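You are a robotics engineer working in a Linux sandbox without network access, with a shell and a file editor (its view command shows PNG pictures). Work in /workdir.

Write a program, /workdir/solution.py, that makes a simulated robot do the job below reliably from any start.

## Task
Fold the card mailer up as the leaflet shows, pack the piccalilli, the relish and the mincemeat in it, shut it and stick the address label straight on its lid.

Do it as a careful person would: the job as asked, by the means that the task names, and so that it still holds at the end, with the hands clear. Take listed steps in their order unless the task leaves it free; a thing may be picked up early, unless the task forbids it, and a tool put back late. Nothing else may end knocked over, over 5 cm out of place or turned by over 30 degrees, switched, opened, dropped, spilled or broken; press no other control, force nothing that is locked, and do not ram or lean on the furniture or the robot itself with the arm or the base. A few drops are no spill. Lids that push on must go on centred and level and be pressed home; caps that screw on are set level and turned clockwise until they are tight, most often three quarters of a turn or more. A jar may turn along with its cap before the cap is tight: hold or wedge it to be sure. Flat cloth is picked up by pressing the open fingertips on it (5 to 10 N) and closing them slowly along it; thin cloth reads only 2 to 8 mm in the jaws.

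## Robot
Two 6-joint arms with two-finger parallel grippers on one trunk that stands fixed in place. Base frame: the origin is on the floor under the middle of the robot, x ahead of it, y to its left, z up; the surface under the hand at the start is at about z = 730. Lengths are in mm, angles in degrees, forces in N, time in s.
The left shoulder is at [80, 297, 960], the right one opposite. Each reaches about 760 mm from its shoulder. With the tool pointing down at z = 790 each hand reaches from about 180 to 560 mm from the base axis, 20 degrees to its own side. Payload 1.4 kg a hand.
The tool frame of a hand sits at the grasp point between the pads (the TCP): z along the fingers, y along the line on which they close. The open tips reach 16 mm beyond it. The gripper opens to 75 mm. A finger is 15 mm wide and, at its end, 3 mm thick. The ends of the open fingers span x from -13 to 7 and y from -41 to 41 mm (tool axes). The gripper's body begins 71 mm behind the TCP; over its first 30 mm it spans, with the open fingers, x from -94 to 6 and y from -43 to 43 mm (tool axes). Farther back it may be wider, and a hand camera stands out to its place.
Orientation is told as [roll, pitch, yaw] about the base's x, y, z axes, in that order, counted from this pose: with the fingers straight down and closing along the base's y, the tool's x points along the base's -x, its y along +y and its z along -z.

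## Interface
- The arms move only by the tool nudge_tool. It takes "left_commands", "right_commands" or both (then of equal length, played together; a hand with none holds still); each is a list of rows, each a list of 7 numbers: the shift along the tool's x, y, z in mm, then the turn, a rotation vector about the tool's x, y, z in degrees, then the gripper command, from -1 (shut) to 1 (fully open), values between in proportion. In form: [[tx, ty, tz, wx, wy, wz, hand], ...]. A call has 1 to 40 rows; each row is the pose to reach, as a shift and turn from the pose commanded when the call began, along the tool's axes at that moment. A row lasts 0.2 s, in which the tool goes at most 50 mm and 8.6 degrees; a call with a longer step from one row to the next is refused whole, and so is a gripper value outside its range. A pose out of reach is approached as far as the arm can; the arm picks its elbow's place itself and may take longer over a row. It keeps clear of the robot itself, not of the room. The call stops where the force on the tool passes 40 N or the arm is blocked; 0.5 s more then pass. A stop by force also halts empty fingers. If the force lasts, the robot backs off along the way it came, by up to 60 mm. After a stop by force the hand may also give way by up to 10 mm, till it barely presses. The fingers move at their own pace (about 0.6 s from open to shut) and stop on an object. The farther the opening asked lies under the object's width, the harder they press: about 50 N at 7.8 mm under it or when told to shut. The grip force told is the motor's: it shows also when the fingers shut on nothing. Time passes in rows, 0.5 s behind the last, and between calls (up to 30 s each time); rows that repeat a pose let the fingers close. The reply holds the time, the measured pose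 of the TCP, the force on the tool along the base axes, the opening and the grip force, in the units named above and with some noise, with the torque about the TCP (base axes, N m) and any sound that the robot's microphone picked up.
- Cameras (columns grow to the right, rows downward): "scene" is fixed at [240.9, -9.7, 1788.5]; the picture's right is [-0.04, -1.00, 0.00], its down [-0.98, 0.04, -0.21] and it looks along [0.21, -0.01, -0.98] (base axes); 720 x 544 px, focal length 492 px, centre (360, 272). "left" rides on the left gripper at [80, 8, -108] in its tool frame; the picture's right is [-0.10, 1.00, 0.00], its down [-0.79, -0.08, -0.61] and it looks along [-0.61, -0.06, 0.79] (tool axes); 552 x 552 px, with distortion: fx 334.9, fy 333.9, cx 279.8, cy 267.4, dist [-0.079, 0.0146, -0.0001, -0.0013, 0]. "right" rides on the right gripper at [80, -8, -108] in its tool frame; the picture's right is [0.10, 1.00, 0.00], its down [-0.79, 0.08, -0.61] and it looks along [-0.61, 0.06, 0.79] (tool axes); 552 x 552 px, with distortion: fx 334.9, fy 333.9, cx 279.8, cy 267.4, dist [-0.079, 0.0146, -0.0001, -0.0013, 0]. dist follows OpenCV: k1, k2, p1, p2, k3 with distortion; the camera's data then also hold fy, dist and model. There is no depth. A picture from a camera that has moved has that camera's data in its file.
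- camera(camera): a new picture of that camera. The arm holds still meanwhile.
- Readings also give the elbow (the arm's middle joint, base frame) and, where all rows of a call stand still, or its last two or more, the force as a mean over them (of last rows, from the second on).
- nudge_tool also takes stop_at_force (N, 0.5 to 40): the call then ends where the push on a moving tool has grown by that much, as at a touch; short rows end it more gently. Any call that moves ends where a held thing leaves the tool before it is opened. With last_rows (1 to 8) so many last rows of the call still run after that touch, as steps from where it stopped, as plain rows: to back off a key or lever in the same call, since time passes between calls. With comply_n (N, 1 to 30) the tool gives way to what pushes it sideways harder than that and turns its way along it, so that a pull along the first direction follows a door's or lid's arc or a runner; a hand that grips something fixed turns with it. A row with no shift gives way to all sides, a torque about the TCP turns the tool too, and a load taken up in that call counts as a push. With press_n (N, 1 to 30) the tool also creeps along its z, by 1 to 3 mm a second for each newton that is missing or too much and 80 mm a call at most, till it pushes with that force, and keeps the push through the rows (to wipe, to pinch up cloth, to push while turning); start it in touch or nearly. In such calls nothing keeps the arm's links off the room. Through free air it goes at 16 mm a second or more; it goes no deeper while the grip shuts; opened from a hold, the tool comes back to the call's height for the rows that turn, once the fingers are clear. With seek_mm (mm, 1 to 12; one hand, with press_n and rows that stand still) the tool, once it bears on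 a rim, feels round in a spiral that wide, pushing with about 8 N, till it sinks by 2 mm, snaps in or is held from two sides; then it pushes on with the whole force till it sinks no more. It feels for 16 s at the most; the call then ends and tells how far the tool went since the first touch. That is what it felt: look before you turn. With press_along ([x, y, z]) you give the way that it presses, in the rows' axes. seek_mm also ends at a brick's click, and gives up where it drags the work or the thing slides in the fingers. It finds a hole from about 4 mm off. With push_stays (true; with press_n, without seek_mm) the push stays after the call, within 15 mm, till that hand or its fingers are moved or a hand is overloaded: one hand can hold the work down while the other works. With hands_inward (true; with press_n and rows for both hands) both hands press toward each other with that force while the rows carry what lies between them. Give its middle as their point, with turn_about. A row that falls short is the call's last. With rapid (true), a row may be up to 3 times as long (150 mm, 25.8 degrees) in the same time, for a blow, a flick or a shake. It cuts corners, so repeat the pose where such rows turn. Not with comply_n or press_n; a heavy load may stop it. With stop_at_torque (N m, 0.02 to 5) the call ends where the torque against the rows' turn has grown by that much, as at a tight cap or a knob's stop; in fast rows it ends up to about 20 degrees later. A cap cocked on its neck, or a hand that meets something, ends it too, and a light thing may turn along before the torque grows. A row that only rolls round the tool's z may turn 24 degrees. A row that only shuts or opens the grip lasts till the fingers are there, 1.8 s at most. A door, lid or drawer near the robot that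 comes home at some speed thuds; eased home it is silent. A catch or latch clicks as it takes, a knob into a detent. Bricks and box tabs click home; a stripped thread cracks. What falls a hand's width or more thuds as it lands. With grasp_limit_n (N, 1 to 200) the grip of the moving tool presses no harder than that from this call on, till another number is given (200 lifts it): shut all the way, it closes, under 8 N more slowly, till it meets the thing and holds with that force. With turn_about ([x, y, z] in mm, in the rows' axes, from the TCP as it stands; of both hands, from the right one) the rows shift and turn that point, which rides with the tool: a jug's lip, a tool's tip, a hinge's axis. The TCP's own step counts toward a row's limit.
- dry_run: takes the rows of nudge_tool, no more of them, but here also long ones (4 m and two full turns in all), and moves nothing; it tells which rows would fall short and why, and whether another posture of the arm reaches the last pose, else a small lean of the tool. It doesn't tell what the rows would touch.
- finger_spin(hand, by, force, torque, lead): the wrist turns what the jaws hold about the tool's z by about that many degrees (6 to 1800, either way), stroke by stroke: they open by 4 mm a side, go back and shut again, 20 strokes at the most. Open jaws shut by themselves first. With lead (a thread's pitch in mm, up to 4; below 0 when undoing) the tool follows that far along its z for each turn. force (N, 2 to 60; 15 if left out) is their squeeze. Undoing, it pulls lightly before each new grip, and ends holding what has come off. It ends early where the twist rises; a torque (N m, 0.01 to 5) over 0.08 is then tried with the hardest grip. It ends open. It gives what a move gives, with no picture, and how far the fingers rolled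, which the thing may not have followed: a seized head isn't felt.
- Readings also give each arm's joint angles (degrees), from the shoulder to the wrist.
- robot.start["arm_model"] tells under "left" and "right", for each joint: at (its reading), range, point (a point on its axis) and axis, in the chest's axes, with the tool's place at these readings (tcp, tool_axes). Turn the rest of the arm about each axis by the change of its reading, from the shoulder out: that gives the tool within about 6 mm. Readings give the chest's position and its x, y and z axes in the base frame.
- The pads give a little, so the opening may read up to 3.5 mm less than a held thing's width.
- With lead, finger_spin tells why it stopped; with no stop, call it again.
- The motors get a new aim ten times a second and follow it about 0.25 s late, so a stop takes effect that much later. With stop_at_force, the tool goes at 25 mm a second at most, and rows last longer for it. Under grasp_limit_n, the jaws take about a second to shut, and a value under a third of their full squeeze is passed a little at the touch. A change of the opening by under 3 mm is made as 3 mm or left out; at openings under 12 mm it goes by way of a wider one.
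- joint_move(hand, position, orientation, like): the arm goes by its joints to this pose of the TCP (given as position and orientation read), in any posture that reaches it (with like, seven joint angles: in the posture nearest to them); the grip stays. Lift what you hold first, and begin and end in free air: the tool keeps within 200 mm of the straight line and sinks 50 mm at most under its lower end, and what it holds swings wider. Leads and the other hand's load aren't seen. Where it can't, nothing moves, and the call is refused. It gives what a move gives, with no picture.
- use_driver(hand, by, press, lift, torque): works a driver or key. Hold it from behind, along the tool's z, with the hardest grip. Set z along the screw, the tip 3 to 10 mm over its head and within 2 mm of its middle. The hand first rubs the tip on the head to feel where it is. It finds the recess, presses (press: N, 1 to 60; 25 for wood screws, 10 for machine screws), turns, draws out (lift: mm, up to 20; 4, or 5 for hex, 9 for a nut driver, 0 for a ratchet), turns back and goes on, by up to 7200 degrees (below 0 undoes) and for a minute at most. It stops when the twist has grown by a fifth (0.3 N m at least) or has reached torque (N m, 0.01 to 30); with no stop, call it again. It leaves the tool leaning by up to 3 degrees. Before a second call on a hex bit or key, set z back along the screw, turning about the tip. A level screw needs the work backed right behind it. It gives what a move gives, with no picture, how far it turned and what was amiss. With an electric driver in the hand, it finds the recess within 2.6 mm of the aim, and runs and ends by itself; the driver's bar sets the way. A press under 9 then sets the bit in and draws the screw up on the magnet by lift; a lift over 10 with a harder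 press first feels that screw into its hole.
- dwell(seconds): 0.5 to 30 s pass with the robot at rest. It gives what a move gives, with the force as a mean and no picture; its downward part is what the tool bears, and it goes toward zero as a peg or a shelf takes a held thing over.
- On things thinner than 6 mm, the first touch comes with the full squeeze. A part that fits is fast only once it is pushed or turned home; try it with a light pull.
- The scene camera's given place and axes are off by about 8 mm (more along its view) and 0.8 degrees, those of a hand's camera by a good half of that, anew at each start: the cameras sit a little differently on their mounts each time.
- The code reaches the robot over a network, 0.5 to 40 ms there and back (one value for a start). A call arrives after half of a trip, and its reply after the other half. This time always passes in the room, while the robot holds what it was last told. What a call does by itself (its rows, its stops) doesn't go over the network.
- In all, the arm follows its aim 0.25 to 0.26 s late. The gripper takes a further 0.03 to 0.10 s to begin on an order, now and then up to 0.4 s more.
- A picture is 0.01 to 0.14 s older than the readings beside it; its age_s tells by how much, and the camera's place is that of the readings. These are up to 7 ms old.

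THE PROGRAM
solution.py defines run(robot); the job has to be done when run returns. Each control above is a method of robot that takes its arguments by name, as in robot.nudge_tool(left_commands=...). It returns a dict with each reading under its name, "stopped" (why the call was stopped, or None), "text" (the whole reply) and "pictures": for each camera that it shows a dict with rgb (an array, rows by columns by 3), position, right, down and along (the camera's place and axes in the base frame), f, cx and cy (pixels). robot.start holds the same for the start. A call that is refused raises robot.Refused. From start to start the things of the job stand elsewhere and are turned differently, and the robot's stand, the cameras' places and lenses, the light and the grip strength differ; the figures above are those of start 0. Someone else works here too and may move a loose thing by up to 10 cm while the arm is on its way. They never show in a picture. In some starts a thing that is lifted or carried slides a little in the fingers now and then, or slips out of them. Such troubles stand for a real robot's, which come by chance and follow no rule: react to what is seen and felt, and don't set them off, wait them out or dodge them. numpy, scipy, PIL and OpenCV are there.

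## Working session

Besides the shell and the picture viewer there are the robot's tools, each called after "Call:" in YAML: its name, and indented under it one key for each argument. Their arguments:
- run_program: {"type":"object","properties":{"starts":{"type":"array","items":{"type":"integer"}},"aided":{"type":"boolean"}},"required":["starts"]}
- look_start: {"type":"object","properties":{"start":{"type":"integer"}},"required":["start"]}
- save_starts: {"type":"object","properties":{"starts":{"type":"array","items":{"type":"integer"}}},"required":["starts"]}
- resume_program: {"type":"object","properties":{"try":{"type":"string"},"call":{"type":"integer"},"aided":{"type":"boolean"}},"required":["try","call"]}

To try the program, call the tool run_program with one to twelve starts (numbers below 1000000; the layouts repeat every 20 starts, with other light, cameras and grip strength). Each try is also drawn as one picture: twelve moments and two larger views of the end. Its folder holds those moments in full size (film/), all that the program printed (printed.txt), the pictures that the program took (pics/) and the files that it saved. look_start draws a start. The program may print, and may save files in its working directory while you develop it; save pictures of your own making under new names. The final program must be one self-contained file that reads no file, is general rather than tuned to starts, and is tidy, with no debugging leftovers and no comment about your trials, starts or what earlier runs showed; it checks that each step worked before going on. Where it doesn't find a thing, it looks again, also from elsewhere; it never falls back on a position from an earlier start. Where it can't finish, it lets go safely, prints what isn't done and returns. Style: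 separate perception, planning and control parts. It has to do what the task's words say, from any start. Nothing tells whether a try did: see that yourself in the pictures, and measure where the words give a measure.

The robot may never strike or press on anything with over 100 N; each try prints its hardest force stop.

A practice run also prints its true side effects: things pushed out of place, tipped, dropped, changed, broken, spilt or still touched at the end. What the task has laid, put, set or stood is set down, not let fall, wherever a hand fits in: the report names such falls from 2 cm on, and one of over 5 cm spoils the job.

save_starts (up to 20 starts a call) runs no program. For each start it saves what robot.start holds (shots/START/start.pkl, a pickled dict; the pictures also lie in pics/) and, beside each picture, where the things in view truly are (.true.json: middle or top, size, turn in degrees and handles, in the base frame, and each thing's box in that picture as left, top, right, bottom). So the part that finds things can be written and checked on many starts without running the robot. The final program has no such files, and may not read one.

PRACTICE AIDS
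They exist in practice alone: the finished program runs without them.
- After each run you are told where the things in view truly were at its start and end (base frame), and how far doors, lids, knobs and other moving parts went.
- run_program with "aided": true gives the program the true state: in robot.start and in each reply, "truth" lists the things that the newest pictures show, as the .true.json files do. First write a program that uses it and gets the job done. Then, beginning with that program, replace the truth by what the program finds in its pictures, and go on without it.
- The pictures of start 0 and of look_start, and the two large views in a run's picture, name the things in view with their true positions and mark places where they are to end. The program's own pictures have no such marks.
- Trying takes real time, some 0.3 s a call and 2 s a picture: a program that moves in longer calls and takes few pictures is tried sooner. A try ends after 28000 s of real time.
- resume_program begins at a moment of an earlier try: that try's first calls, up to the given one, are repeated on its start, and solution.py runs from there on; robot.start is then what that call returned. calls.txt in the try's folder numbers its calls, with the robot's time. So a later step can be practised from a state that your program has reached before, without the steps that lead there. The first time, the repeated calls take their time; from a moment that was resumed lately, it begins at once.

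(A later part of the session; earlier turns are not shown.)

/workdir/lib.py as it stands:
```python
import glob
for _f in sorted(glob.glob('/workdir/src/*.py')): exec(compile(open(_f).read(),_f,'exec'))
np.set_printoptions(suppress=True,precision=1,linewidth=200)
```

```bash
cd /workdir && cat src/e_job.py | sed -n 1,620p
```

```text
# ======================================================================
# The job
# ======================================================================

class Bench:
    """What is known of the things on the table, and the looks and moves that all steps share."""

    def __init__(self, robot):
        self.rig = Rig(robot)
        self.left, self.right = self.rig.left, self.rig.right
        self.mailer = self.board = self.feeder = self.label = self.grip_offset = self.carried = None
        self.jars, self.idle = {}, {self.left, self.right}

    # ------------------------------------------------------------------ looking

    def park(self, *arms):
        self.rig.play({arm: by_joints(arm, arm.wanted, park_pose(arm)) for arm in arms})

    def spot_blank(self):
        """Roughly where the flat blank lies, by the fixed camera or else by those of the hands."""
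        def search(view):
            return find_blank(view, CARD_Z, (370, -50), 280, np.arange(-30, 30.1, 2))

        found = [search(self.rig.look_at_scene())]
        for arm in (self.left, self.right):
            if max(score for _, score in found) < 0.35:
                self.rig.travel(arm, viewpoint(vec(400, -50, CARD_Z), 420, -60 * arm.side, 55))
                found.append(search(self.rig.look(arm)))
                self.park(arm)
        blank, score = max(found, key=lambda f: f[1])
        trace_note("blank", [f[1] for f in found])
        if score < 0.15:
            raise Trouble("the flat mailer is nowhere to be seen")
        return blank

    def sight_blank(self, arm, blank):
        """Takes pictures of the blank from many sides for the hand's calibration."""
        views, arm.cal.sightings = [], []
        for tool in survey_poses(arm, blank):
            self.rig.travel(arm, tool)
            views.append(self.rig.look(arm))
            arm.cal.add(views[-1], arm.q, arm.lead, blank)
        ends = [finger_tip(views, arm.cal.given_mount, end) for end in Calibration.FINGER_ENDS]
        if all(end is not None for end in ends):
            arm.cal.ends = (views[0], np.array(ends))
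        self.park(arm)

    def survey(self):
        """Finds the blank, and learns from it where the hands and their cameras truly are."""
        arms = (self.left, self.right)
        self.park(*arms)
        for _ in range(3):
            blank = self.spot_blank()
            for arm in arms:
                self.sight_blank(arm, blank)
            blank = calibrate([arm.cal for arm in arms], blank)
            for arm in arms:
                arm.wanted = arm.pose
            trace_note("agreeing", [arm.cal.agreeing(blank) for arm in arms])
            if all(arm.cal.agreeing(blank) >= 9 for arm in arms):
                self.mailer = Mailer(blank)
                return
        raise Trouble("the pictures of the flat mailer do not agree")

    def look_down(self, arm, aim, distance, headings=range(-90, 91, 15)):
        self.go(arm, view_from_above(arm, aim, distance, self.room(), headings), 75)
        self.idle.add(arm)
        return self.rig.look(arm)

    def look_round(self, spots):
        return [self.look_down(self.nearer_arm(spot), spot, 400) for spot in spots]

    def look_everywhere(self):
        return self.look_round(apply(self.board.frame, [(x, y, 0) for y in (-400, -180, 400, 200, 0) for x in (-120, 150)]))

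    def explore(self):
        """Finds the board, the label and the jars."""
        views = self.look_round([self.mailer.point("base", x, y, 0) for y in (-320, 320) for x in (0, 190)])
        self.board = find_board(views, self.mailer.place)
        if not (self.see_label(views) or self.see_label(self.look_everywhere())):
            raise Trouble("the label is nowhere to be seen")
        for name in JARS:
            self.see_jar(views, name)
        for name in set(JARS) - set(self.jars):
            self.locate(name)

    def see_label(self, views):
        label = find_label(views, FEEDER_Z)
        if label is not None:
            self.label, self.feeder = label, Block(label, (-8, 113), (-60, 58), (BOARD_Z - FEEDER_Z, 0))
        return label is not None

    def level(self, point):
        """The height of the ground under a point."""
        if PANELS["base"].covers(apply(inverse(self.mailer.place), [point]))[0]:
            return CARD_Z
        return BOARD_Z if self.board.distance(vec(*point[:2], BOARD_Z)) < 1 else TABLE_Z

    def see_jar(self, views, name, lies=UPRIGHT, worst=np.inf):
        """Notes where a jar is, if the pictures show it well enough, and whether it is packed there; returns the misfit."""
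        jar, misfit = find_jar(views, name, self.board, self.feeder, self.level, lies)
        if misfit < worst:
            within = inverse(self.mailer.place) @ jar
            contents = {other: spot for other, spot in self.mailer.contents.items() if other != name}
            self.jars[name] = jar
            if all(is_locked(self.mailer, side) for side in SIDES) and well_packed(name, within):
                contents[name] = within[:2, 3]
                del self.jars[name]
            self.mailer = self.mailer.filled(contents)
        return misfit

    def locate(self, name):
        """Looks for a jar where it was last seen, else everywhere; and from two more sides if it does not stand plainly."""
        def close_look(*headings):
            place = apply(self.jars[name], JAR_GRIP)
            return self.look_down(self.nearer_arm(place), place, 300, *headings)

        views = [close_look()] if name in self.jars else []
        misfit = self.see_jar(views, name)
        if misfit == np.inf and self.see_jar(self.look_everywhere(), name) == np.inf:
            raise Trouble(f"the {name} is nowhere to be seen")
        if misfit > 8:
            self.see_jar(views + [close_look(range(-120, -29, 15)), close_look(range(15, 121, 15))], name, ANYHOW)

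    def watch(self, arms):
        """Pictures of the mailer from these hands."""
        goals = {arm: watch_pose(arm, self.mailer) for arm in arms}
        for arm in sorted(goals, key=lambda arm: -self.elbow_room(arm, goals[arm])):
            if np.linalg.norm(untwist(inverse(arm.wanted) @ goals[arm])) > 25:
                self.go(arm, goals[arm], 75)
            self.idle.add(arm)
        return [self.rig.look(arm) for arm in arms]

    def observe(self, expected=None, arms=None):
        """Sees how the mailer lies, and whether its creases have the angles expected."""
        before, self.mailer = self.mailer, self.mailer.bent(expected or {})
        views = self.watch(arms or (self.left, self.right))
        self.see_mailer(views, before)
        for name in list(self.jars):
            self.see_jar(views, name, worst=5)

    def see_mailer(self, views, before):
        self.mailer = MailerFit(views, self.board).find([self.mailer, before])

    # ------------------------------------------------------------------ moving and holding

    def things(self):
        """Points on the loose jars, the label's feeder and the leaflet behind the board."""
        points = [apply(jar, JAR_POINTS) for jar in self.jars.values()] + [np.zeros((0, 3))]
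        if self.board is not None:
            foot = self.board.frame @ pose(turn(Y, 30), (self.board.half[0] + 26) * X)
            points.append(Block(foot, (0, 10), (-230, 230), (0, 290)).edges(20))
        if self.feeder is not None:
            points.append(self.feeder.edges(12))
        return np.vstack(points)

    def room(self):
        return Room([self.mailer], self.things())

    def nearer_arm(self, point):
        return self.left if point[1] > -60 else self.right

    def stance(self, arm):
        return Stance(arm, arm.straining(arm.wanted, arm.push), arm.opening)

    def elbow_room(self, arm, *tools):
        return arms_margin(arm, np.array(tools), 75.0, self.stance(self.rig.other(arm))).min()

    def make_room(self, arm, *tools):
        """Stows the other arm if it stands idle in the way."""
        if self.rig.other(arm) in self.idle and self.elbow_room(arm, *tools) < 12:
            self.stow(self.rig.other(arm))

    def go(self, arm, goal, width, load=0.0):
        """Moves a hand through free air; a load is the radius of what it holds."""
        self.idle.discard(arm)
        self.make_room(arm, goal)
        path = plan_route(arm, goal, width, self.room(), self.stance(self.rig.other(arm)), load)
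        arm.opening, arm.trim = arm.opening if load else width, np.zeros(6)
        self.rig.play({arm: path}, rest=1)

    def stow(self, arm):
        self.go(arm, park_pose(arm), arm.opening)
        self.idle.add(arm)

    def stroke(self, arm, touches, turns=ANY_WAY, **ways):
        return Stroke(arm, touches, turns, self.things(), **ways)

    def plan_hold(self, strokes, holds):
        """The pose of the hand that holds the mailer down, and the poses of the other hand's strokes beside it."""
        holder = self.rig.other(strokes[0].arm)
        holder.tip = fingertip(0, 0)
        room = Room([touch.mailer for stroke in strokes for touch in stroke.touches], self.things())
        best = (np.inf, None, None)
        for hold, cost in holding_poses(holder, holds, room):
            if cost < best[0]:
                stance = Stance(holder, holder.straining(hold, -holds.force * Z), holds.width)
                paths, costs = zip(*(stroke.best(stance) for stroke in strokes))
                best = min(best, (cost + sum(costs), hold, paths), key=lambda plan: plan[0])
        if best[1] is None:
            raise Trouble("there is no room for both hands at the mailer")
        trace_plan(holder, best[0], [best[1]], *best[2])
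        return best[1:]

    def hold(self, arm, tool, force, width=0.0):
        arm.tip = fingertip(0, 0)
        self.go(arm, shifted(tool, 22 * Z), width)
        self.rig.drive(arm, [shifted(tool, 4 * Z), tool, tool], [0 * Z, -Z, -force * Z])
        trace(self, arm, "hold")

    def let_go(self, arm, away=25 * Z):
        arm.trim = np.zeros(6)
        self.rig.drive(arm, [arm.wanted, shifted(arm.wanted, away)], [0 * Z, 0 * Z], rest=0)

    def reach(self, arm, touches, tools, step=12.0):
        """Moves a finger through these touches."""
        arm.tip, arm.opening = fingertip(touches[-1].width, touches[-1].finger, touches[-1].depth), touches[-1].width
        self.rig.drive(arm, tools, [t.push for t in touches], step)

    def sweep(self, arm, touches, tools, step=9.0):
        """Pushes a panel through these touches, as hard as it takes to keep to the way."""
        for touch, tool in zip(touches, tools):
            self.reach(arm, [touch], [tool], step)
            trace(self, arm, " s")
            if np.linalg.norm(arm.miss) > 2:
                arm.insist()

    def set_crease(self, arm, seconds):
        """Holds a fold for a while, so that it springs back less."""
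        self.rig.drive(arm, [arm.wanted], [arm.push])
        self.rig.note(self.rig.robot.dwell(seconds=seconds))
        trace(self, arm, "set")

    def back_off(self, arm, tools, step=18.0):
        arm.trim = np.zeros(6)
        self.rig.drive(arm, tools, np.zeros((len(tools), 3)), step, rest=0)

    def release(self, arm, width, back):
        self.rig.grip(arm, width, rows=1, grasp_limit_n=200)
        self.back_off(arm, [drawn_back(arm.wanted, back)])

    # ------------------------------------------------------------------ moving the mailer

    def push_blank(self):
        """Pushes the flat blank away by its front edge, with the open fingertips lightly on the board."""
        mailer = self.mailer
        arm, by = self.nearer_arm(mailer.place[:3, 3]), (min(work_place(self.board, mailer)[0, 3], 336) - mailer.place[0, 3]) * X
        arm.tip = vec(-8, 0, 16)
        tools = np.array([mailer.place @ pose(axes, vec(-114, 0, -THICK) - axes @ arm.tip)
                          for axes in postures([0], range(0, 51, 5), [180])])
        tool = tools[(strain(arm, tools, 70.0, self.room()) + 0.1 * lean_of(tools[:, :3, :3])).argmin()]
        trace_plan(arm, strain(arm, tools, 70.0, self.room()).min(), [tool])
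        self.go(arm, shifted(tool, vec(8, 0, 18)), 70)
        self.rig.drive(arm, [shifted(tool, 8 * Z), tool, shifted(tool, by + 10 * X)], [0 * Z, -3 * Z, 2 * X - 3 * Z], 6, rest=3)
        trace(self, arm, "pushed")
        self.let_go(arm, vec(-8, 0, 3))
        self.let_go(arm)
        self.mailer = mailer.moved(shifted(mailer.place, by))
        self.observe()

    def take_wall(self, arm, tool):
        """Grips a wall; the front wall comes upright thereby."""
        mailer = self.mailer
        arm.tip = fingertip(0, 0)
        astride = shifted(tool, mailer.direction("base", -X) * 24 * math.cos(math.radians(mailer.angles["front wall"])))
        self.go(arm, drawn_back(astride, 55), 28 if mailer.contents else 56)
        self.rig.drive(arm, [astride], [0 * Z])
        self.rig.move(arm, tool, width=20, step=4)
        self.rig.grip(arm, 0, grasp_limit_n=32)
        along = unit(np.cross(Z, tool[:3, 1]))
        self.mailer, self.grip_offset = mailer.bent({"front wall": 90}), along * (arm.miss @ along)
        trace(self, arm, "took")

    def drift(self, holder):
        """How far the mailer has gone from its place with the hand that grips it."""
        return (holder.miss - self.grip_offset) * (1, 1, 0)

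    def carry(self, arm, place, force=0.0):
        """Moves the mailer, which this hand holds, to a place."""
        tool = place @ inverse(self.mailer.place) @ arm.wanted
        self.make_room(arm, tool)
        self.rig.drive(arm, [tool], [-force * Z], step=8, swing=2)
        self.mailer = self.mailer.moved(place)
        trace(self, arm, "carry")

    def grips(self, arm, there, walls, force):
        """Ways of holding the mailer by a wall at a new place, priced for taking it where it is."""
        holds = by_walls(there, arm.hand, walls, force)
        here = self.mailer.place @ inverse(there.place) @ holds.tools
        return holds._replace(prices=holds.prices + strain(arm, here, holds.width, Room([there.moved(self.mailer.place)], self.things())))

    def bring(self, holder, there, strokes, walls, force):
        """Takes the mailer by a wall to where these strokes are to be made; returns the poses for them."""
        hold, paths = self.plan_hold(strokes, self.grips(holder, there, walls, force))
        self.take_wall(holder, self.mailer.place @ inverse(there.place) @ hold)
        self.carry(holder, there.place)
        return paths

    def put_down(self, arm):
        self.rig.move(arm, arm.wanted)
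        self.release(arm, 28, 55)

    def draw_blank(self):
        """Draws the blank by its front wall to where it suits the arms."""
        there = self.mailer.bent({"front wall": 90}).moved(work_place(self.board, self.mailer))
        arm = self.nearer_arm(self.mailer.place[:3, 3])
        for hold, cost in holding_poses(arm, self.grips(arm, there, ["front"], 0), Room([there], self.things()), 1):
            trace_plan(arm, cost, [hold])
            self.take_wall(arm, self.mailer.place @ inverse(there.place) @ hold)
< truncated lines 312-331 >
..._room(arm, tool(26, -37, 0))
        self.go(arm, tool(-2.5, -33, 25), 75)
        rig.move(arm, tool(-2.5, -33, 7), step=8)
        rig.settle(arm)
        rig.drive(arm, [tool(-2.5, -33, 0), tool(-3, -33, 0)], [0 * Z, -14 * Z], step=3)
        arm.tip = fingertip(67, -1)
        rig.move(arm, tool(-3, -35, 0), width=67, push=-26 * Z)
        arm.tip = fingertip(65, -1)
        rig.move(arm, tool(-3, -37, 0), width=52, push=-26 * Z, grasp_limit_n=17, rest=5)
        trace(self, arm, "pinched")
        arm.tip = fingertip(arm.width, -1)
        rig.drive(arm, [tool(26, -37, 0)], [-26 * Z], swing=2)
        trace(self, arm, "rolled")
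        rig.move(arm, tool(26, -35, 0), width=75, push=-14 * Z, grasp_limit_n=200)
        self.let_go(arm)
        self.observe({"front wall": 10})

    def raise_lid(self):
        """One hand presses the raised front edge down, which tips the lid up; the other goes under the lid."""
        arm, holder, mailer = self.right, self.left, self.mailer
        low, high = (tipped(mailer, angle).bent({"front wall": angle}) for angle in (5, mailer.angles["front wall"]))
        touches = [lid_touch(low, -1, 10, 0, (28, 3)), lid_touch(low, -1, 12, 0, (0, 3))]
        touches += back_wall_stroke(mailer, -1, (15, 30, 48, 66, 88))
        hold, (tools,) = self.plan_hold([self.stroke(arm, touches, turning=30)],
                                        pressing(mailer, "base", (-15, 5, 25), (0, 25, 50), 24))
        press, _ = holding_poses(holder, pressing(high, "front wall", (-90,), (30,), 8), Room([high], self.things()), 1)[0]
        self.go(arm, shifted(tools[0], 12 * Z), 60)
        self.hold(holder, press, 8)
        self.reach(arm, touches[:2], tools[:2], 8)
        trace(self, arm, "under")
        self.let_go(holder)
        self.mailer = tipped(mailer, 5)
        self.hold(holder, hold, 24)
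        self.mailer = mailer
        self.reach(arm, touches[2:], tools[2:])
        trace(self, arm, "raised")
        self.back_off(arm, tools[-2:2:-1] + [drawn_back(tools[3], 50)])
        self.let_go(holder)
        self.observe({"back wall": 45})

    def fold_front_wall(self):
        arm, holder, mailer = self.right, self.left, self.mailer
        touches = front_wall_stroke(mailer, -42, 1, 141)
        turns = gripping(mailer.direction("base", X), -Z, range(-32, 33, 8), (-5, -9))
        hold, (tools,) = self.plan_hold([self.stroke(arm, touches, turns, upright=0.008, turning=10)],
                                        pressing(mailer, "base", (12, 20), (25, 40, 55), 28))
        self.go(arm, shifted(tools[0], 25 * Z), 70)
        self.hold(holder, hold, 28)
        self.reach(arm, touches[:1], tools[:1], 8)
        self.reach(arm, touches[1:2], tools[1:2], 6)
        self.reach(arm, touches[2:6], tools[2:6], 6)
        self.sweep(arm, touches[6:], tools[6:], 6)
        self.set_crease(arm, 10)
        self.back_off(arm, tools[-2:5:-1] + [shifted(tools[6], 40 * Z)])
        self.let_go(holder)
        self.observe({"front wall": 80})

    def fold_back_wall(self):
        arm, holder, mailer = self.right, self.left, self.mailer
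        lifting = back_wall_stroke(mailer, -1, np.linspace(mailer.angles["back wall"] - 14, 125, 7))
        pushing = lid_push(mailer.bent({"back wall": 64}), (120, -62), 147)
        hold, (first, second) = self.plan_hold([self.stroke(arm, touches, turning=30) for touches in (lifting, pushing)],
                                               pressing(mailer, "left outer wall", (-20, 0), (160, 180), 28))
        self.go(arm, drawn_back(first[0], 50), 60)
        self.hold(holder, hold, 28)
        self.reach(arm, lifting[:4], first[:4])
        self.sweep(arm, lifting[4:], first[4:], 12)
        self.set_crease(arm, 4)
        self.back_off(arm, first[-2:1:-1] + [drawn_back(first[2], 55)])
        trace(self, arm, "off")
        self.mailer = pushing[0].mailer
        self.go(arm, drawn_back(second[0], 40), 0)
        self.reach(arm, pushing[:1], second[:1])
        self.sweep(arm, pushing[1:-1], second[1:-1])
        arm.trim = np.zeros(6)
        self.reach(arm, [pushing[-1]._replace(push=8 * unit(pushing[-1].into - Z))], second[-1:])
        self.set_crease(arm, 14)
        self.back_off(arm, second[-2::-1] + [drawn_back(second[0], 40)])
        self.let_go(holder)
        self.observe({"back wall": 84})

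    def fold_ears(self, side):
        arm = self.rig.arms[side]
        holder, mailer = self.rig.other(arm), self.mailer
        ends = open_ears(mailer, side)
        strokes = [ear_stroke(mailer, side, end, 150) for end in ends]
        holds = pressing(mailer, "base", (-20, 0, 20), holder.side * vec(0, 25, 50), 16)
        hold, paths = self.plan_hold([self.stroke(arm, touches) for touches in strokes], holds)
        self.hold(holder, hold, 16)
        for end, touches, tools in zip(ends, strokes, paths):
            self.go(arm, drawn_back(tools[0], 50), 44)
            self.reach(arm, touches[:1], tools[:1])
            self.reach(arm, touches[1:-2], tools[1:-2], 9)
            self.sweep(arm, touches[-2:], tools[-2:])
            self.set_crease(arm, 3)
            self.back_off(arm, tools[-2:-4:-1] + [drawn_back(tools[-3], 50)])
            trace(self, arm, "off")
            self.mailer = self.mailer.bent({f"{side} {end} ear": 85})
        self.let_go(holder)
        self.observe({f"{side} {end} ear": 85 for end in ends})

    def right_back_wall(self):
        """Pushes the back wall upright, so that its ears lie low enough for the side walls to go over them."""
        arm, holder, touches = self.right, self.left, lid_push(self.mailer, (135, -55), 98)
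        hold, (tools,) = self.plan_hold([self.stroke(arm, touches)], pressing(self.mailer, "base", (-22, -8), (20, 45), 12))
        self.hold(holder, hold, 12)
        self.go(arm, drawn_back(tools[0], 40), 0)
        self.reach(arm, touches[:1], tools[:1])
        self.sweep(arm, touches[1:], tools[1:])
        self.set_crease(arm, 2)
        self.back_off(arm, [tools[0], drawn_back(tools[0], 40)])
        self.let_go(holder)
        self.observe({"back wall": 84})

    def side_strokes(self, side, mailer):
        arm = self.rig.arms[side]
        turns = gripping(mailer.direction("base", Y), -Z, range(-40, 41, 5), range(-56, 57, 4))
        steps = (RAISE_ROLLED_SIDE if roll_of(mailer, side) > 50 else RAISE_SIDE) + ROLL_SIDE
        return [self.stroke(arm, side_touches(mailer, side, -22, steps), turns, turning=22),
                self.stroke(arm, [wall_top_touch(mailer, side)])]

    def roll_side_wall(self, side, strokes, paths):
        """While the other hand holds the mailer, takes a side flap up, rolls it over the ears and presses it home."""
        arm = self.rig.arms[side]
        rig, holder, mailer, clicks = self.rig, self.rig.other(arm), self.mailer, self.rig.clicks
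        (rolling, (top,)), (tools, (press,)) = (stroke.touches for stroke in strokes), paths
        if mailer.angles[side + " outer wall"] < 22:
            self.carry(holder, heeled(mailer, side, 8.5).place)
        self.go(arm, drawn_back(tools[0], 55), rolling[0].width)
        self.reach(arm, rolling[:2], tools[:2])
        self.carry(holder, mailer.place, 4)
        drift = self.drift(holder)
        for touch, tool in zip(rolling[2:-1], tools[2:-1]):
            self.reach(arm, [touch], [shifted(tool, drift)], 8)
            trace(self, arm, " roll")
        arm.tip = fingertip(0, 0)
        for attempt in range(4):
            if rig.clicks == clicks or not attempt:
                pinch = shifted(tools[-1], self.drift(holder))
                rig.move(arm, pinch, width=0, rest=5, grasp_limit_n=200)
                trace(self, arm, "squeeze")
                rig.grip(arm, rolling[-1].width)
            if rig.clicks == clicks:
                rig.drive(arm, [shifted(pinch, 20 * Z), pinch] * 2, [3 * Z, -4 * Z] * 2, 5, rest=2)
                trace(self, arm, "rub")
        self.release(arm, 30, 65)
        trace(self, arm, "released")
        self.mailer, press = rolled(self.mailer, side, 90, 180), shifted(press, self.drift(holder))
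        self.go(arm, shifted(press, 12 * Z), top.width)
        rig.settle(arm)
        self.reach(arm, [top._replace(push=-2 * Z), top], [press] * 2, 6)
        trace(self, arm, "pressed")
        self.let_go(arm)

    def fold_first_side(self):
        mailer = self.mailer.bent({"front wall": 90})
        there = mailer.moved(work_place(self.board, mailer))
        strokes = self.side_strokes("right", there)
        self.roll_side_wall("right", strokes, self.bring(self.left, there, strokes, ["front"], 6))
        self.put_down(self.left)
        self.observe(side_angles("right", 90, 180))

    def lean_lid_back(self):
        arm, holder, touches = self.right, self.left, lid_back(self.mailer, -60)
        hold, (tools,) = self.plan_hold([self.stroke(arm, touches)], pressing(self.mailer, "base", (-22, -8), (20, 45), 12))
        self.hold(holder, hold, 12)
        self.go(arm, drawn_back(tools[0], 30), 0)
        self.sweep(arm, touches, tools)
        self.set_crease(arm, 2)
        self.back_off(arm, tools[-2:0:-1])
        self.let_go(holder)
        self.observe({"lid": -28})

    def fold_second_side(self):
        holder, place = self.right, self.mailer.place
        jars = [apply(inverse(place), jar[:3, 3]) for jar in self.jars.values()]
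        nearest = min([y for x, y, _ in jars if abs(x + 20) < 130 and y > 0], default=999)
        there = self.mailer.moved(packing_place(self.board, min(place[1, 3] - np.clip(320 - nearest, 0, 120), 0)))
        strokes = self.side_strokes("left", there)
        self.roll_side_wall("left", strokes, self.bring(holder, there, strokes, ["side"], 6))
        self.idle.add(self.left)
        self.go(self.left, watch_pose(self.left, self.mailer.moved(packing_place(self.board))), 75)
        self.carry(holder, packing_place(self.board))
        self.put_down(holder)
        self.observe(side_angles("left", 90, 180))

    # ------------------------------------------------------------------ the jars

    def places(self):
        """Where the blank lies, and will lie while it is folded."""
        shapes = (self.mailer.bent(angles) for angles in ({}, {"back wall": 45}, {"front wall": 90, "back wall": 90}))
        return [self.mailer.place] + [work_place(self.board, shape) for shape in shapes]

    def jar_moves(self, arm, name, goal):
        """The poses in which to take a jar and to set it down at a goal, and their cost."""
        jar = self.jars.pop(name)
        room = self.room()
        self.jars[name] = jar
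        (picks, first), (places, second) = jar_grasps(arm, jar, 64, room), jar_grasps(arm, goal, 56, room)
        best = (first + second).argmin()
        trace_plan(arm, first[best] + second[best], [picks[best], places[best]])
        return picks[best], places[best], first[best] + second[best]

    def take_jar(self, arm, name, pick):
        """Grips a jar and lifts it a little; returns by how much it sits off the grasp point, in the tool's axes."""
        rig, planned = self.rig, self.jars[name]
        arm.tip = 0 * Z
        self.go(arm, drawn_back(pick, 65), 64)
        rig.settle(arm, 2)
        lost = planned[2, 2] > 0.7 and planned[2, 3] < CARD_Z + 20 and self.see_jar([rig.look(arm)], name) == np.inf
        off = apply(self.jars.get(name, planned), JAR_GRIP) - apply(planned, JAR_GRIP)
        if lost or np.linalg.norm(off) > 16:
            raise Trouble(f"the {name} is no longer where it was")
        pick = shifted(pick, off)
        rig.creep(arm, [drawn_back(pick, 40), drawn_back(pick, 18), pick])
        rig.grip(arm, 0, grasp_limit_n=30)
        trace(self, arm, "gripped")
        off = -arm.miss @ pick[:3, :3] * (1, 0, 1)
        self.carried = (arm, pick)
        self.jars.pop(name, None)
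        rig.move(arm, shifted(pick, (BOARD_Z + 18 - min(planned[2, 3], BOARD_Z)) * Z), step=8)
        self.check_held(arm, name)
        return off

    def check_held(self, arm, name):
        if arm.width < 30:
            self.carried, self.jars[name] = None, pose(None, (*self.rig.last_stop(arm)[:2], BOARD_Z))
            raise Trouble(f"the {name} is not in the hand")

    def set_jar_down(self, arm, place):
        self.rig.drive(arm, [place], [-3 * Z], 8, rest=3)
        trace(self, arm, "set")
        self.rig.grip(arm, 52, grasp_limit_n=200)
        self.carried = None
        self.back_off(arm, [shifted(place, 40 * Z), drawn_back(shifted(place, 40 * Z), 30)])

    def move_aside(self, name):
        self.locate(name)
        arm = self.nearer_arm(self.jars[name][:3, 3])
        goal = free_spot(arm, self.jars[name], self.board, self.places(), self.things())
        pick, place, cost = self.jar_moves(arm, name, goal)
        if not np.isfinite(cost):
            raise Trouble(f"the {name} is out of reach")
        place = place @ pose(None, -self.take_jar(arm, name, pick))
        self.go(arm, shifted(place, 16 * Z), 42, 33)
        self.check_held(arm, name)
        self.set_jar_down(arm, place)
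        self.jars[name] = goal
        self.idle.add(arm)
        self.see_jar([self.rig.look(arm)], name)

    def pack(self, name):
        self.locate(name)
        if name not in self.jars:
            return
        rig, arm, mailer = self.rig, self.nearer_arm(self.jars[name][:3, 3]), self.mailer
        goal = mailer.place @ pose(None, (*JAR_SLOTS[name], 0))
        pick, place, cost = self.jar_moves(arm, name, goal)
        if cost > 60 or not well_on(self.board, self.jars[name]):
            return self.move_aside(name)
        self.make_room(arm, place, shifted(place, 68 * Z))
        place = place @ pose(None, -self.take_jar(arm, name, pick))
        beside = shifted(place, mailer.direction("base", Y) * (arm.side * 140 - JAR_SLOTS[name][1]))
        if abs(apply(inverse(mailer.place), arm.at)[1]) > 200:
            self.go(arm, shifted(beside, 24 * Z), 42, 33)
            self.check_held(arm, name)
            rig.move(arm, shifted(beside, 66 * Z), shifted(place, 66 * Z))
        else:
            self.go(arm, shifted(place, 66 * Z), 42, 33)
        rig.settle(arm)
        self.check_held(arm, name)
        rig.creep(arm, [shifted(place, height * Z) for height in (56, 45, 28, 12)])
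        self.check_held(arm, name)
        self.set_jar_down(arm, place)
        self.jars[name], view = goal, rig.look(arm)
        for each in [name, *mailer.contents]:
            self.see_jar([view], each, worst=12)
        self.observe()

    # ------------------------------------------------------------------ shutting

    def twist(self, arm, tools):
        """Grips a flap, folds it through these poses, and lets it go half way back."""
        rig = self.rig
        arm.tip = fingertip(0, 0)
        self.go(arm, drawn_back(tools[0], 45), 48)
        rig.move(arm, tools[0], step=12)
        rig.settle(arm, 2)
        rig.grip(arm, 0)
        trace(self, arm, "gripped")
```

```bash
cd /workdir && sed -n 310,333p src/e_job.py; echo ......; sed -n 620,812p src/e_job.py
```

```text
            trace_plan(arm, cost, [hold])
            self.take_wall(arm, self.mailer.place @ inverse(there.place) @ hold)
            self.carry(arm, there.place)
            self.put_down(arm)
        self.observe()


class Job(Bench):
    """The steps of the job. Each ends with a look at what it has done."""

    # ------------------------------------------------------------------ folding the tray

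    def raise_front_edge(self):
        """Pinches the flat front wall between its edge and the floor, and rolls the hand to lift the edge."""
        rig, arm, place = self.rig, self.right, self.mailer.place

        def tool(roll, x, z):
            axes = turn(Y, roll) @ tool_axes(90)
            return place @ pose(axes, vec(x, -35, z) - axes @ arm.tip)

        arm.tip = fingertip(75, -1)
        self.make_room(arm, tool(26, -37, 0))
        self.go(arm, tool(-2.5, -33, 25), 75)
        rig.move(arm, tool(-2.5, -33, 7), step=8)
......
        trace(self, arm, "gripped")
        rig.drive(arm, tools[1:], np.zeros((len(tools) - 1, 3)), rest=4)
        trace(self, arm, "twisted")
        self.back_off(arm, tools[-2:1:-1])
        self.release(arm, 30, 45)
        trace(self, arm, "off")

    def fold_wing(self, side):
        arm, name = self.rig.arms[side], side + " lid wing"
        holder = self.rig.other(arm)
        there = self.mailer.moved(packing_place(self.board, -20) if side == "left" else SHUTTING_PLACE)
        strokes = [self.stroke(arm, *wing_plough(there, side), upright=0, turning=6)]
        if there.angles[name] < 40:
            shapes = [there.bent({name: angle}) for angle in np.linspace(max(there.angles[name], 16), 114, 6)]
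            strokes.append(Twist(arm, name, there, shapes, self.things()))
        paths = self.bring(holder, there, strokes, ["front", "side"], 14)
        self.carry(holder, there.place, 14)
        self.observe(arms=[arm])
        tools, *twisting = [[self.mailer.frames["lid"] @ inverse(there.frames["lid"]) @ tool for tool in path] for path in paths]
        if twisting:
            self.twist(arm, *twisting)
            self.mailer = self.mailer.bent({name: 58})
        self.go(arm, drawn_back(tools[0], 15), 36)
        self.sweep(arm, strokes[0].touches, tools)
        self.rig.move(arm, shifted(tools[-1], self.mailer.direction("lid", -4 * Z)), width=22, rest=4)
        self.set_crease(arm, 3)
        self.release(arm, 40, 85)
        trace(self, arm, "off")
        self.put_down(holder)
        self.observe({name: 90})

    def fold_tuck(self):
        arm, holder, mailer = self.right, self.left, self.mailer
        shapes = [mailer.bent({"lid": lid, "tuck flap": tuck})
                  for lid, tuck in np.linspace((mailer.angles["lid"], max(mailer.angles["tuck flap"], 16)), (-42, 108), 6)]
        hold, (tools,) = self.plan_hold([Twist(arm, "tuck flap", mailer, shapes, self.things())], by_rim(mailer, "left", 14))
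        self.hold(holder, hold, 14)
        self.twist(arm, tools)
        self.let_go(holder)
        self.observe({"tuck flap": 57})

    def shut(self):
        arm, holder, mailer = self.right, self.left, self.mailer
        stroke = self.stroke(arm, *shutting_stroke(mailer, -20, 1), turning=22)
        hold, (tools,) = self.plan_hold([stroke], by_rim(mailer, "left", 16))
        touches, last = stroke.touches, -len(SHUTTING)
        self.go(arm, shifted(tools[0], 30 * Z), 36)
        self.hold(holder, hold, 16)
        self.reach(arm, touches[:1], tools[:1])
        self.rig.settle(arm, 2)
        self.sweep(arm, touches[1:last], tools[1:last])
        for touch, tool in zip(touches[last:], tools[last:]):
            self.reach(arm, [touch], [tool], 6)
            trace(self, arm, " down")
        self.rig.drive(arm, tools[-1:], [-14 * Z], rest=4)
        self.set_crease(arm, 5)
        self.let_go(arm)
        self.let_go(holder)
        self.observe({"lid": 90, "tuck flap": 90})

    # ------------------------------------------------------------------ the label

    def take_label(self):
        rig, arm = self.rig, self.right
        if not (self.see_label([self.look_down(arm, self.label[:3, 3], 230)]) or self.see_label(self.look_everywhere())):
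            raise Trouble("the label is not on its feeder")
        grasp, back = shifted(self.label @ LABEL_GRASP, 4 * Z), self.label[:3, :3] @ -heading(LABEL_HEADING)
        arm.tip = fingertip(0, 0)
        self.go(arm, shifted(grasp, 50 * back), 44)
        rig.settle(arm)
        rig.creep(arm, [shifted(grasp, far * back) for far in (30, 14, 0)])
        trace(self, arm, "at")
        rig.grip(arm, 0)
        rig.move(arm, shifted(grasp, vec(-5, 0, 45)), step=5)
        trace(self, arm, "got")

    def stick_label(self):
        """One hand lays the label on the lid; the other holds it there while the first draws out from under it."""
        rig, arm, helper, mailer = self.rig, self.right, self.left, self.mailer
        laid = mailer.place @ shifted(LABEL_GRASP, LABEL_SPOT)
        axes = mailer.place[:3, :3] @ tool_axes(-70, 25, -70)
        presses = [pose(axes, apply(mailer.place, LABEL_SPOT + (x, y, 2)) - axes @ fingertip(0, 0))
                   for x, y in ((18, 25), (0, 0), (-18, -28), (18, -28), (-18, 28))]
        self.take_label()
        self.go(arm, shifted(laid, 50 * Z), 0, 40)
        rig.settle(arm)
        self.see_held_label(self.watch([helper]))
        rig.move(arm, shifted(laid, 5 * Z), step=4)
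        rig.grip(arm, 8)
        self.hold(helper, presses[0], 8)
        rig.move(arm, shifted(arm.wanted, mailer.direction("base", 6 * Z - 40 * heading(30))), step=3)
        self.stow(arm)
        for tool in presses[1:]:
            rig.drive(helper, [helper.wanted, shifted(helper.wanted, 10 * Z), shifted(tool, 10 * Z), tool, tool],
                      [0 * Z] * 4 + [-10 * Z], rest=3)
        self.let_go(helper)
        self.observe()
        top = mailer.point("base", *LABEL_SPOT)
        label = find_label(self.watch([helper]) + [self.look_down(arm, top, 260)], top[2])
        if label is None:
            raise Trouble("the label is not on the lid")
        self.label = label
        trace_note("label", untwist(inverse(self.mailer.place) @ label).round(1))

    def see_held_label(self, views):
        label, seen = fit_label(views[0], self.right.pose @ LABEL_IN_HAND, vec(6, 6, 3, 6, 6, 6))
        trace_note("held", untwist(inverse(self.right.pose @ LABEL_IN_HAND) @ label).round(1), round(seen, 2))
        if seen < 0.4:
            raise Trouble("the label is not in the hand")

    # ------------------------------------------------------------------ the order of the steps

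    def steps(self):
        """What is still to be done, in its order: the name and the action of each step."""
        mailer, angle = self.mailer, self.mailer.angles
        locked = {side: is_locked(mailer, side) for side in SIDES}
        flat, shut = angle["back wall"] < 25, angle["lid"] > 84
        place = work_place(self.board, mailer)
        steps = [(f"move the {name} aside", flat and in_the_way(jar[:3, 3], self.places()), self.move_aside, name)
                 for name, jar in self.jars.items()]
        steps += [("push the blank", angle["front wall"] < 6 and mailer.place[0, 3] < 321, self.push_blank),
                  ("raise the front edge", angle["front wall"] < 6, self.raise_front_edge),
                  ("raise the lid", flat, self.raise_lid),
                  ("fold the front wall", angle["front wall"] < 62, self.fold_front_wall),
                  ("draw the blank", angle["back wall"] < 62 and astray(mailer.place, place), self.draw_blank),
                  ("fold the back wall", angle["back wall"] < 62, self.fold_back_wall)]
        steps += [(f"fold the {side} ears", not locked[side] and open_ears(mailer, side), self.fold_ears, side)
                  for side in ("right", "left")]
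        steps += [("right the back wall", angle["back wall"] < 79, self.right_back_wall),
                  ("fold the right wall", not locked["right"], self.fold_first_side),
                  ("lean the lid back", angle["lid"] > -15 and self.jars, self.lean_lid_back),
                  ("fold the left wall", not locked["left"], self.fold_second_side)]
        steps += [(f"pack the {name}", name not in mailer.contents, self.pack, name) for name in JARS]
        steps += [(f"fold the {side} wing", not shut and angle[side + " lid wing"] < 80, self.fold_wing, side) for side in SIDES]
        steps += [("fold the tuck flap", not shut and angle["tuck flap"] < 40, self.fold_tuck),
                  ("shut the lid", not shut, self.shut),
                  ("stick the label on", np.linalg.norm((self.label - mailer.place)[:2, 3]) > 100, self.stick_label)]
        return [(name, partial(*action)) for name, needed, *action in steps if needed]

    def retreat(self):
        """Puts back a jar that is being carried, lets go of the card and takes both hands off it."""
        for arm in {self.left, self.right} - self.idle:
            try:
                if self.carried and self.carried[0] is arm:
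                    pick = self.carried[1]
                    self.rig.move(arm, shifted(arm.wanted, 40 * Z), shifted(pick, 70 * Z), shifted(pick, 16 * Z))
                    self.set_jar_down(arm, pick)
                else:
                    self.back_off(arm, [arm.wanted])
                    self.release(arm, min(arm.width + 14, 75), 45)
            except Trouble:
                arm.restart()

    def work(self):
        """Does the first step that is still to be done, and again, till none is left or one keeps failing."""
        tries, unsure = Counter(), False
        while self.steps():
            name, action = self.steps()[0]
            tries[name] += 1
            if tries[name] > 10:
                return
            try:
                if unsure:
                    unsure = False
                    self.observe()
                else:
                    trace_step(self, name)
                    action()
            except Trouble as trouble:
                print(f"Could not {name}: {trouble}.")
                self.retreat()
                unsure = True

    def withdraw(self):
        for arm in (self.left, self.right):
            try:
                self.stow(arm)
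            except Trouble as trouble:
                print(f"Could not stow a hand: {trouble}.")


def run(robot):
    job = Job(robot)
    try:
        job.survey()
        job.explore()
    except Trouble as trouble:
        print(f"Nothing is done: {trouble}.")
        return
    job.work()
    job.withdraw()
    left = [name for name, _ in job.steps()]
    print("Not done: " + "; ".join(left) + "." if left else "The mailer is folded, packed, shut and labelled.")
```

```bash
cd /workdir && cat x.py; cat ed.py
```

```text
# helpers for experiments only
import sys; sys.path.insert(0,'/workdir')
import lib
from lib import *
import pickle, json, builtins, os, time, glob, traceback
QUIET=set(); HALT=set(); REAL=set()
def truth(r):
    return {t['name'].replace('card mailer ','').replace('card mailer','M'):t for t in r.get('truth',[])}
KEYS=['time','_position','_orientation','_ft_force','_moment','_width','_grip_force','_joint','_elbow','chest','joints allow','mean force','stops so far']
def extra(r): return ' | '.join(l for l in r['text'].split('\n') if not any(k in l.split(':')[0] for k in KEYS))
def log(*a):
    if os.getcwd()=='/workdir': return builtins.print(*a,flush=True)
    with open('log.txt','a') as f: builtins.print(*a,file=f)
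def I(v): return ','.join(str(int(round(x))) for x in v)
class Tap:
    """counts calls so that a saved state can be resumed"""
    def __init__(s,robot,n=0): s._r=robot; s.n=n; s.start=robot.start; s.Refused=robot.Refused; s.seen=truth(robot.start); s.fresh={}
    def __getattr__(s,k):
        f=getattr(s._r,k)
        def g(**kw):
            r=f(**kw); s.n+=1; s.seen.update(truth(r)); s.fresh={**s.fresh,**truth(r)} if k=='camera' else truth(r)
            if r.get('stopped') or (k=='nudge_tool' and extra(r)): log('   call',s.n,k,extra(r)[:230])
            return r
        return g
class Fake:
    def __init__(s,n): s.n=n; s.t=0; s.fresh={}
    def camera(s,camera): return {}
    def dwell(s,seconds): s.t+=seconds; s.n+=1
def fake_send(self,commands,**o):
    rows=max(len(c) for c in commands.values()); self.robot.t+=rows*.2+.5; self.robot.n+=1
    for a,c in commands.items():
        g=min(platform_gap(t,a.opening) for t in c)
        if g<3: log('   PLATFORM gap',a.hand,round(g))
        b=self.other(a); g=arms_margin(a,np.array(c),a.opening,Stance(b,b.told[None],b.opening)).min()
        if g<-10: log('   ARMS',a.hand,round(g),self.robot.n)
        a.told=c[-1]; a.q=a.cal.motor_angles(a.cal.solve(a.wanted),a.lead); a.width=40 if o.get('grasp_limit_n')==30 or (a.opening==0 and a.width==40) else a.opening
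    self.reply={**self.reply,'time':round(self.robot.t,1),'truth':[],'stopped':None}
def go_fake(): Rig.send=fake_send; Rig.note=lambda s,r: r; Rig.look=lambda s,a: None; lib.find_board=lambda v,p: Block(p,(-130.5,264),(-430,430),(-12,-3)); lib.find_label=lambda v,z: SHUTTING_PLACE
def isfake(job): return isinstance(job.rig.robot,Fake)
def save(job,name):
    if isfake(job): return
    r=job.rig.robot; job.rig.robot=None; job.seen=r.seen; rep=job.rig.reply; job.rig.reply={k:v for k,v in rep.items() if k!='pictures'}
    for a in job.rig.arms.values():
        if a.cal.ends: a.cal.ends[0].rgb=a.cal.ends[0].image=None
    pickle.dump((job,r.n),open(f'at{r.n}.pkl','wb')); job.rig.robot=r; job.rig.reply=rep
def restore(robot,run,call):
    job,n=pickle.load(open(glob.glob(f'/workdir/runs/{run:03d}_*')[0]+f'/at{call}.pkl','rb'))
    if robot is None: job.rig.robot=Fake(n); job.rig.robot.seen=job.seen; go_fake()
    else: job.rig.robot=Tap(robot,n); job.rig.note(robot.start); job.rig.robot.seen={**job.seen,**job.rig.robot.seen}
    return job
def layout(s):
    seen={}
    for f in glob.glob(f'/workdir/shots/{s}/pics/*.true.json'):
        d=json.load(open(f)); seen.update(truth({'truth':d if isinstance(d,list) else d.get('things',d)}))
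    return seen
def fake_job(s):
    r=Fake(0); r.start=pickle.load(open(f'/workdir/shots/{s}/start.pkl','rb')); r.seen=layout(s); go_fake()
    job=Job(r); job.mailer=Mailer(true_place(r.seen)); job.D=np.eye(4); job.park(job.left,job.right); job.explore()
    return job
ab=lambda n:{'lid':'lid','left inner wall':'lin','right inner wall':'rin'}.get(n) or ''.join(w[0] for w in n.split())
def state(T):
    m=T.get('M')
    return (f"M{I(m['centre'])} y{m['yaw']:.0f} t{m['tilt']:.0f} " if m else '')+' '.join(f"{ab(n)}={t['now']:.0f}" for n,t in sorted(T.items()) if 'now' in t and abs(t['now'])>1.4)
def at(R,p,pt=(0,0,16)): return pose(R,np.asarray(p,float)-R@np.asarray(pt,float))
def felt(a):
    tool,points,axes=a.kin.chain(a.links)
    J=np.cross(axes,apply(tool,a.tip)-points)/1000
    lag=a.lag; eff=a.STIFFNESS*(lag-a.FRICTION*a.way); s=a.STIFFNESS*a.FRICTION
    return np.linalg.lstsq(J/s[:,None],eff/s,rcond=None)[0]
_last={}
def changes(job):
    out=[]
    for t in state(job.rig.robot.fresh).split():
        k=t.split('=')[0] if '=' in t else t[0]
        if _last.get(k)!=t: out.append(t)
        _last[k]=t
    return ' '.join(out)
def trace(job,a,s=''):
    if isfake(job) or s.strip() in QUIET: return
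    log(' ',s,f't={job.rig.reply["time"]:.0f}',a.hand[0],I(apply(inverse(job.mailer.place),a.at)),'m',I(a.miss),'F',I(felt(a)),f'w{a.width:.0f}',changes(job))
def describe(t):
    z=t[:3,2]; lean=float(lean_of(t[:3,:3])); tw=math.degrees(math.atan2(z[1],z[0]))
    R=turn(np.cross(heading(tw),Z),lean).T@t[:3,:3]@TOOL_DOWN if lean>.1 else t[:3,:3]@TOOL_DOWN
    return f"{yaw_of(R):.0f}/{lean:.0f}/{tw if lean>.1 else 0:.0f}"
def trace_plan(arm,cost,*paths):
    log('   plan',arm.hand[0],f'{cost:.0f}',*([] if 'plan' in QUIET else ['|'+describe(p[0])+(' '+describe(p[-1]) if len(p)>1 else '') for p in paths]))
class Halt(Exception): pass
T0=time.time()
def trace_step(job,name):
    save(job,name); log('STEP',name,f'#{job.rig.robot.n} t={job.rig.reply["time"]:.0f} real={time.time()-T0:.0f} cpu={time.process_time():.0f}')
    job.count=getattr(job,'count',Counter()); job.count[name]+=1
    if name in HALT or (name,job.count[name]) in HALT or ('*',job.count[name]) in HALT: raise Halt
lib.trace_fit=lambda *a:None
lib.trace,lib.trace_plan,lib.trace_step=trace,trace_plan,trace_step
lib.print=lambda *a: (log('PRINT',*a),os.getcwd()=='/workdir' or builtins.print(*a))
# ---------------------------------------------------------------- truth stand-ins
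def true_place(T):
    m=T['M']; ax=[math.degrees(math.atan2(*(np.array(T[n]['axis'][1::-1])*s)))-90 for n,s in(('front wall',1),('back wall',-1)) if n in T and 'axis' in T[n]]
    return flat_pose(*m['centre'][:2],np.mean(ax) if ax else m['yaw']+90,CARD_Z)
def true_angles(T):
    A={n:t['now'] for n,t in T.items() if n in PANELS and 'now' in t}
    R=true_place(T)[:3,:3] if 'M' in T else np.eye(3)
    for s,k in SIDES.items():
        for e,g in (('front',-1),('back',1)):
            if f'{s} {e} ear' in A: a=k*np.array(T[f'{s} {e} ear']['axis'])@R; A.setdefault(e+' wall',math.degrees(math.atan2(g*a[2],a[0])))
    for s,k in SIDES.items():
        if s+' lid wing' in A and 'back wall' in A: a=k*np.array(T[s+' lid wing']['axis'])@R; A.setdefault('lid',(math.degrees(math.atan2(a[2],a[0]))+60)%360-60-A['back wall'])
    return A
def true_jar(job,n):
    t=job.rig.robot.seen[n]; return pose(None,apply(job.D,vec(*t['centre'])-19*Z))
def true_label(job):
    t=job.rig.robot.seen['address label']; return job.D@flat_pose(*t['centre'][:2],t['yaw']+90,t['centre'][2])
def keep(job,kind,views,**more):
    if isfake(job): return
    r=job.rig.robot; vs=[{**{k:v for k,v in w.__dict__.items() if k in('f','centre','dist','given','pose','hand','width')},'png':cv2.imencode('.png',w.rgb,[cv2.IMWRITE_PNG_COMPRESSION,1])[1]} for w in views]
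    pickle.dump(dict(views=vs,mailer=job.mailer,fresh=r.fresh,seen=dict(r.seen),D=getattr(job,'D',None),jars=dict(job.jars),label=job.label,board=job.board,hands={h:(a.pose,a.width) for h,a in job.rig.arms.items()},**more),open(f'{kind}{r.n:04d}.pkl','wb'))
def _label(job,views):
    job.label=true_label(job); job.feeder=Block(job.label,(-8,113),(-60,58),(-75,0)); return True
def _jar(job,views,name,lies=None,worst=None):
    if name not in job.jars and name not in job.mailer.contents: job.jars[name]=true_jar(job,name)
    if name in job.jars and well_packed(name,inverse(job.mailer.place)@job.jars[name]): job.mailer=job.mailer.filled({**job.mailer.contents,name:JAR_SLOTS[name]}); del job.jars[name]
    return 0
def _mailer(job,views,before):
    if isfake(job):
        if is_locked(job.mailer,'right'): job.mailer=job.mailer.bent({'front wall':90,'back wall':90})
        return
    T=job.rig.robot.fresh
    job.mailer=job.mailer.moved(job.D@true_place(T) if 'M' in T else job.mailer.place).bent(true_angles(T))
def _wrap(kind,standin,after=None):
    real=getattr(Job,'see_'+kind,None)
    def f(job,views,*a,**k):
        if isfake(job): return standin(job,views,*a,**k)
        if k.get('worst')!=5: keep(job,kind,views,args=a[:1])
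        job.out=out=real(job,views,*a,**k)
        if after: after(job,*a[:1],**k)
        return out
    setattr(Job,'see_'+kind,f)
def _after_mailer(job,*a):
    T=job.rig.robot.fresh; m=job.mailer; err=''
    if True:
        A=true_angles(T); bad={n:t for n,t in A.items() if abs(t-m.angles[n])>12 and 'top' not in n and 'inner' not in n}
        err=' '.join(f"{ab(n)}~{m.angles[n]:.0f}" for n in PANELS if (abs(A[n]-m.angles[n])>4 if n in A else abs(m.angles[n]-a[0].angles[n])>4))
        if 'M' in T:
            e=untwist(inverse(job.D@true_place(T))@m.place)[[0,1,5]]; err='| err '+I(e)+' '+err
            if (np.abs(e).max()>5 or bad) and 'fix' in REAL: err+=' VISIONFAIL'; _mailer(job,None,None)
        else: err=I([*m.place[:2,3],yaw_of(m.place)])+' '+err
    log(' SEE',f'#{job.rig.robot.n}',state(T),err)
def _after_jar(job,n,worst=np.inf):
    t=job.rig.robot.seen.get(n); j=job.jars.get(n); c=job.mailer.contents.get(n)
    p=j[:3,3] if j is not None else job.mailer.point('base',*c,0) if c is not None else 0*Z
    e=p-true_jar(job,n)[:3,3] if t else 0*Z
    if worst!=5 or np.abs(e).max()>10: log(' JAR',f'#{job.rig.robot.n}',n[:4],'in '+I(c) if c is not None else I(p),'LYING'*int(j is not None and j[2,2]<.9),f'fit {job.out:.0f}','err',I(e),'tilt '+str(t['tilt']) if t and t['tilt']>2 else '')
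def _after_label(job,*a):
    t=job.rig.robot.seen.get('address label')
    if t and job.label is not None: log(' LABEL',job.out,'err',I(untwist(inverse(true_label(job))@job.label)[[0,1,2,5]]),t['tilt'])
_wrap('label',_label,_after_label); _wrap('jar',_jar,_after_jar); _wrap('mailer',_mailer,_after_mailer); _wrap('held_label',lambda *a:None)
lib.trace_note=lambda *a: log(' NOTE',*a)
def start(robot):
    job=Job(Tap(robot)); job.survey(); T=job.rig.robot.seen
    if T: job.D=job.mailer.place@inverse(true_place(T)); log('frame',I(apply(job.D,job.mailer.place[:3,3])-job.mailer.place[:3,3]),f'{yaw_of(job.D):.1f}')
    log('sightings',[len(a.cal.sightings) for a in job.rig.arms.values()],[a.cal.ends is not None for a in job.rig.arms.values()])
    job.explore(); return job
def finish(job):
    try: job.work(); job.withdraw()
    except Halt: log('HALT')
    except Exception: log('CRASH',traceback.format_exc()[-700:])
    T=job.rig.robot.seen; save(job,'end')
    log('END',f'#{job.rig.robot.n} t={job.rig.reply["time"]:.0f} real={time.time()-T0:.0f}',[n for n,_ in job.steps()][:1],*([] if isfake(job) or not T else [state(T),[(I(T[n]['centre']),T[n]['yaw'],T[n]['tilt']) for n in JARS+('address label',)]]))
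def why(job,a,t,turns=None,n=6):
    turns=ANY_WAY if turns is None else turns
    c=t.liking(turns) if t.liking else np.zeros(len(turns)); ok=np.isfinite(c); tools=touching(turns,t)[ok]
    q=a.cal.solve(tools); sl=a.kin.slack(q); room=Room([t.mailer],job.things()); cloud=room.cloud; f,r=margins(a,tools,t.width,room)
    print(t.point,'liked',ok.sum(),'reach',(sl>4).sum(),'room',((sl>4)&(r>-8)).sum())
    for i in np.argsort(-np.minimum(2*(sl-4),r+8))[:n]:
        T=tools[i:i+1]; b=a.kin.forearm(T)
        print('  ',describe(tools[i]),'slack',round(sl[i]),q[i].round(0),'fing',round(f[i]),'rest',round(r[i]),'plat',round(platform_gap(tools[i],t.width)),'platball',round((PLATFORM.distance(b)-Kinematics.RADII).min()),'body',hand_gaps(T,t.width,cloud)[1].round(0),'ball',ball_gaps(b,cloud).round(0))
import re
def sub(f, old, new, count=1):
    p='/workdir/'+(f if f.endswith('.py') else {'a':'src/a_geom.py','b':'src/b_see.py','b2':'src/b_see2.py','b3':'src/b_see3.py','c':'src/c_ctl.py','d':'src/d_plan.py','e':'src/e_job.py'}[f]); s=open(p).read()
    if isinstance(old,tuple):
        i=s.index(old[0]); j=s.index(old[1],i+1) if old[1] else len(s); assert s.count(old[0])==1,old[0]
        s=s[:i]+new+s[j:]
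    else:
        assert s.count(old)==count,(s.count(old),old); s=s.replace(old,new)
    open(p,'w').write(s)
```

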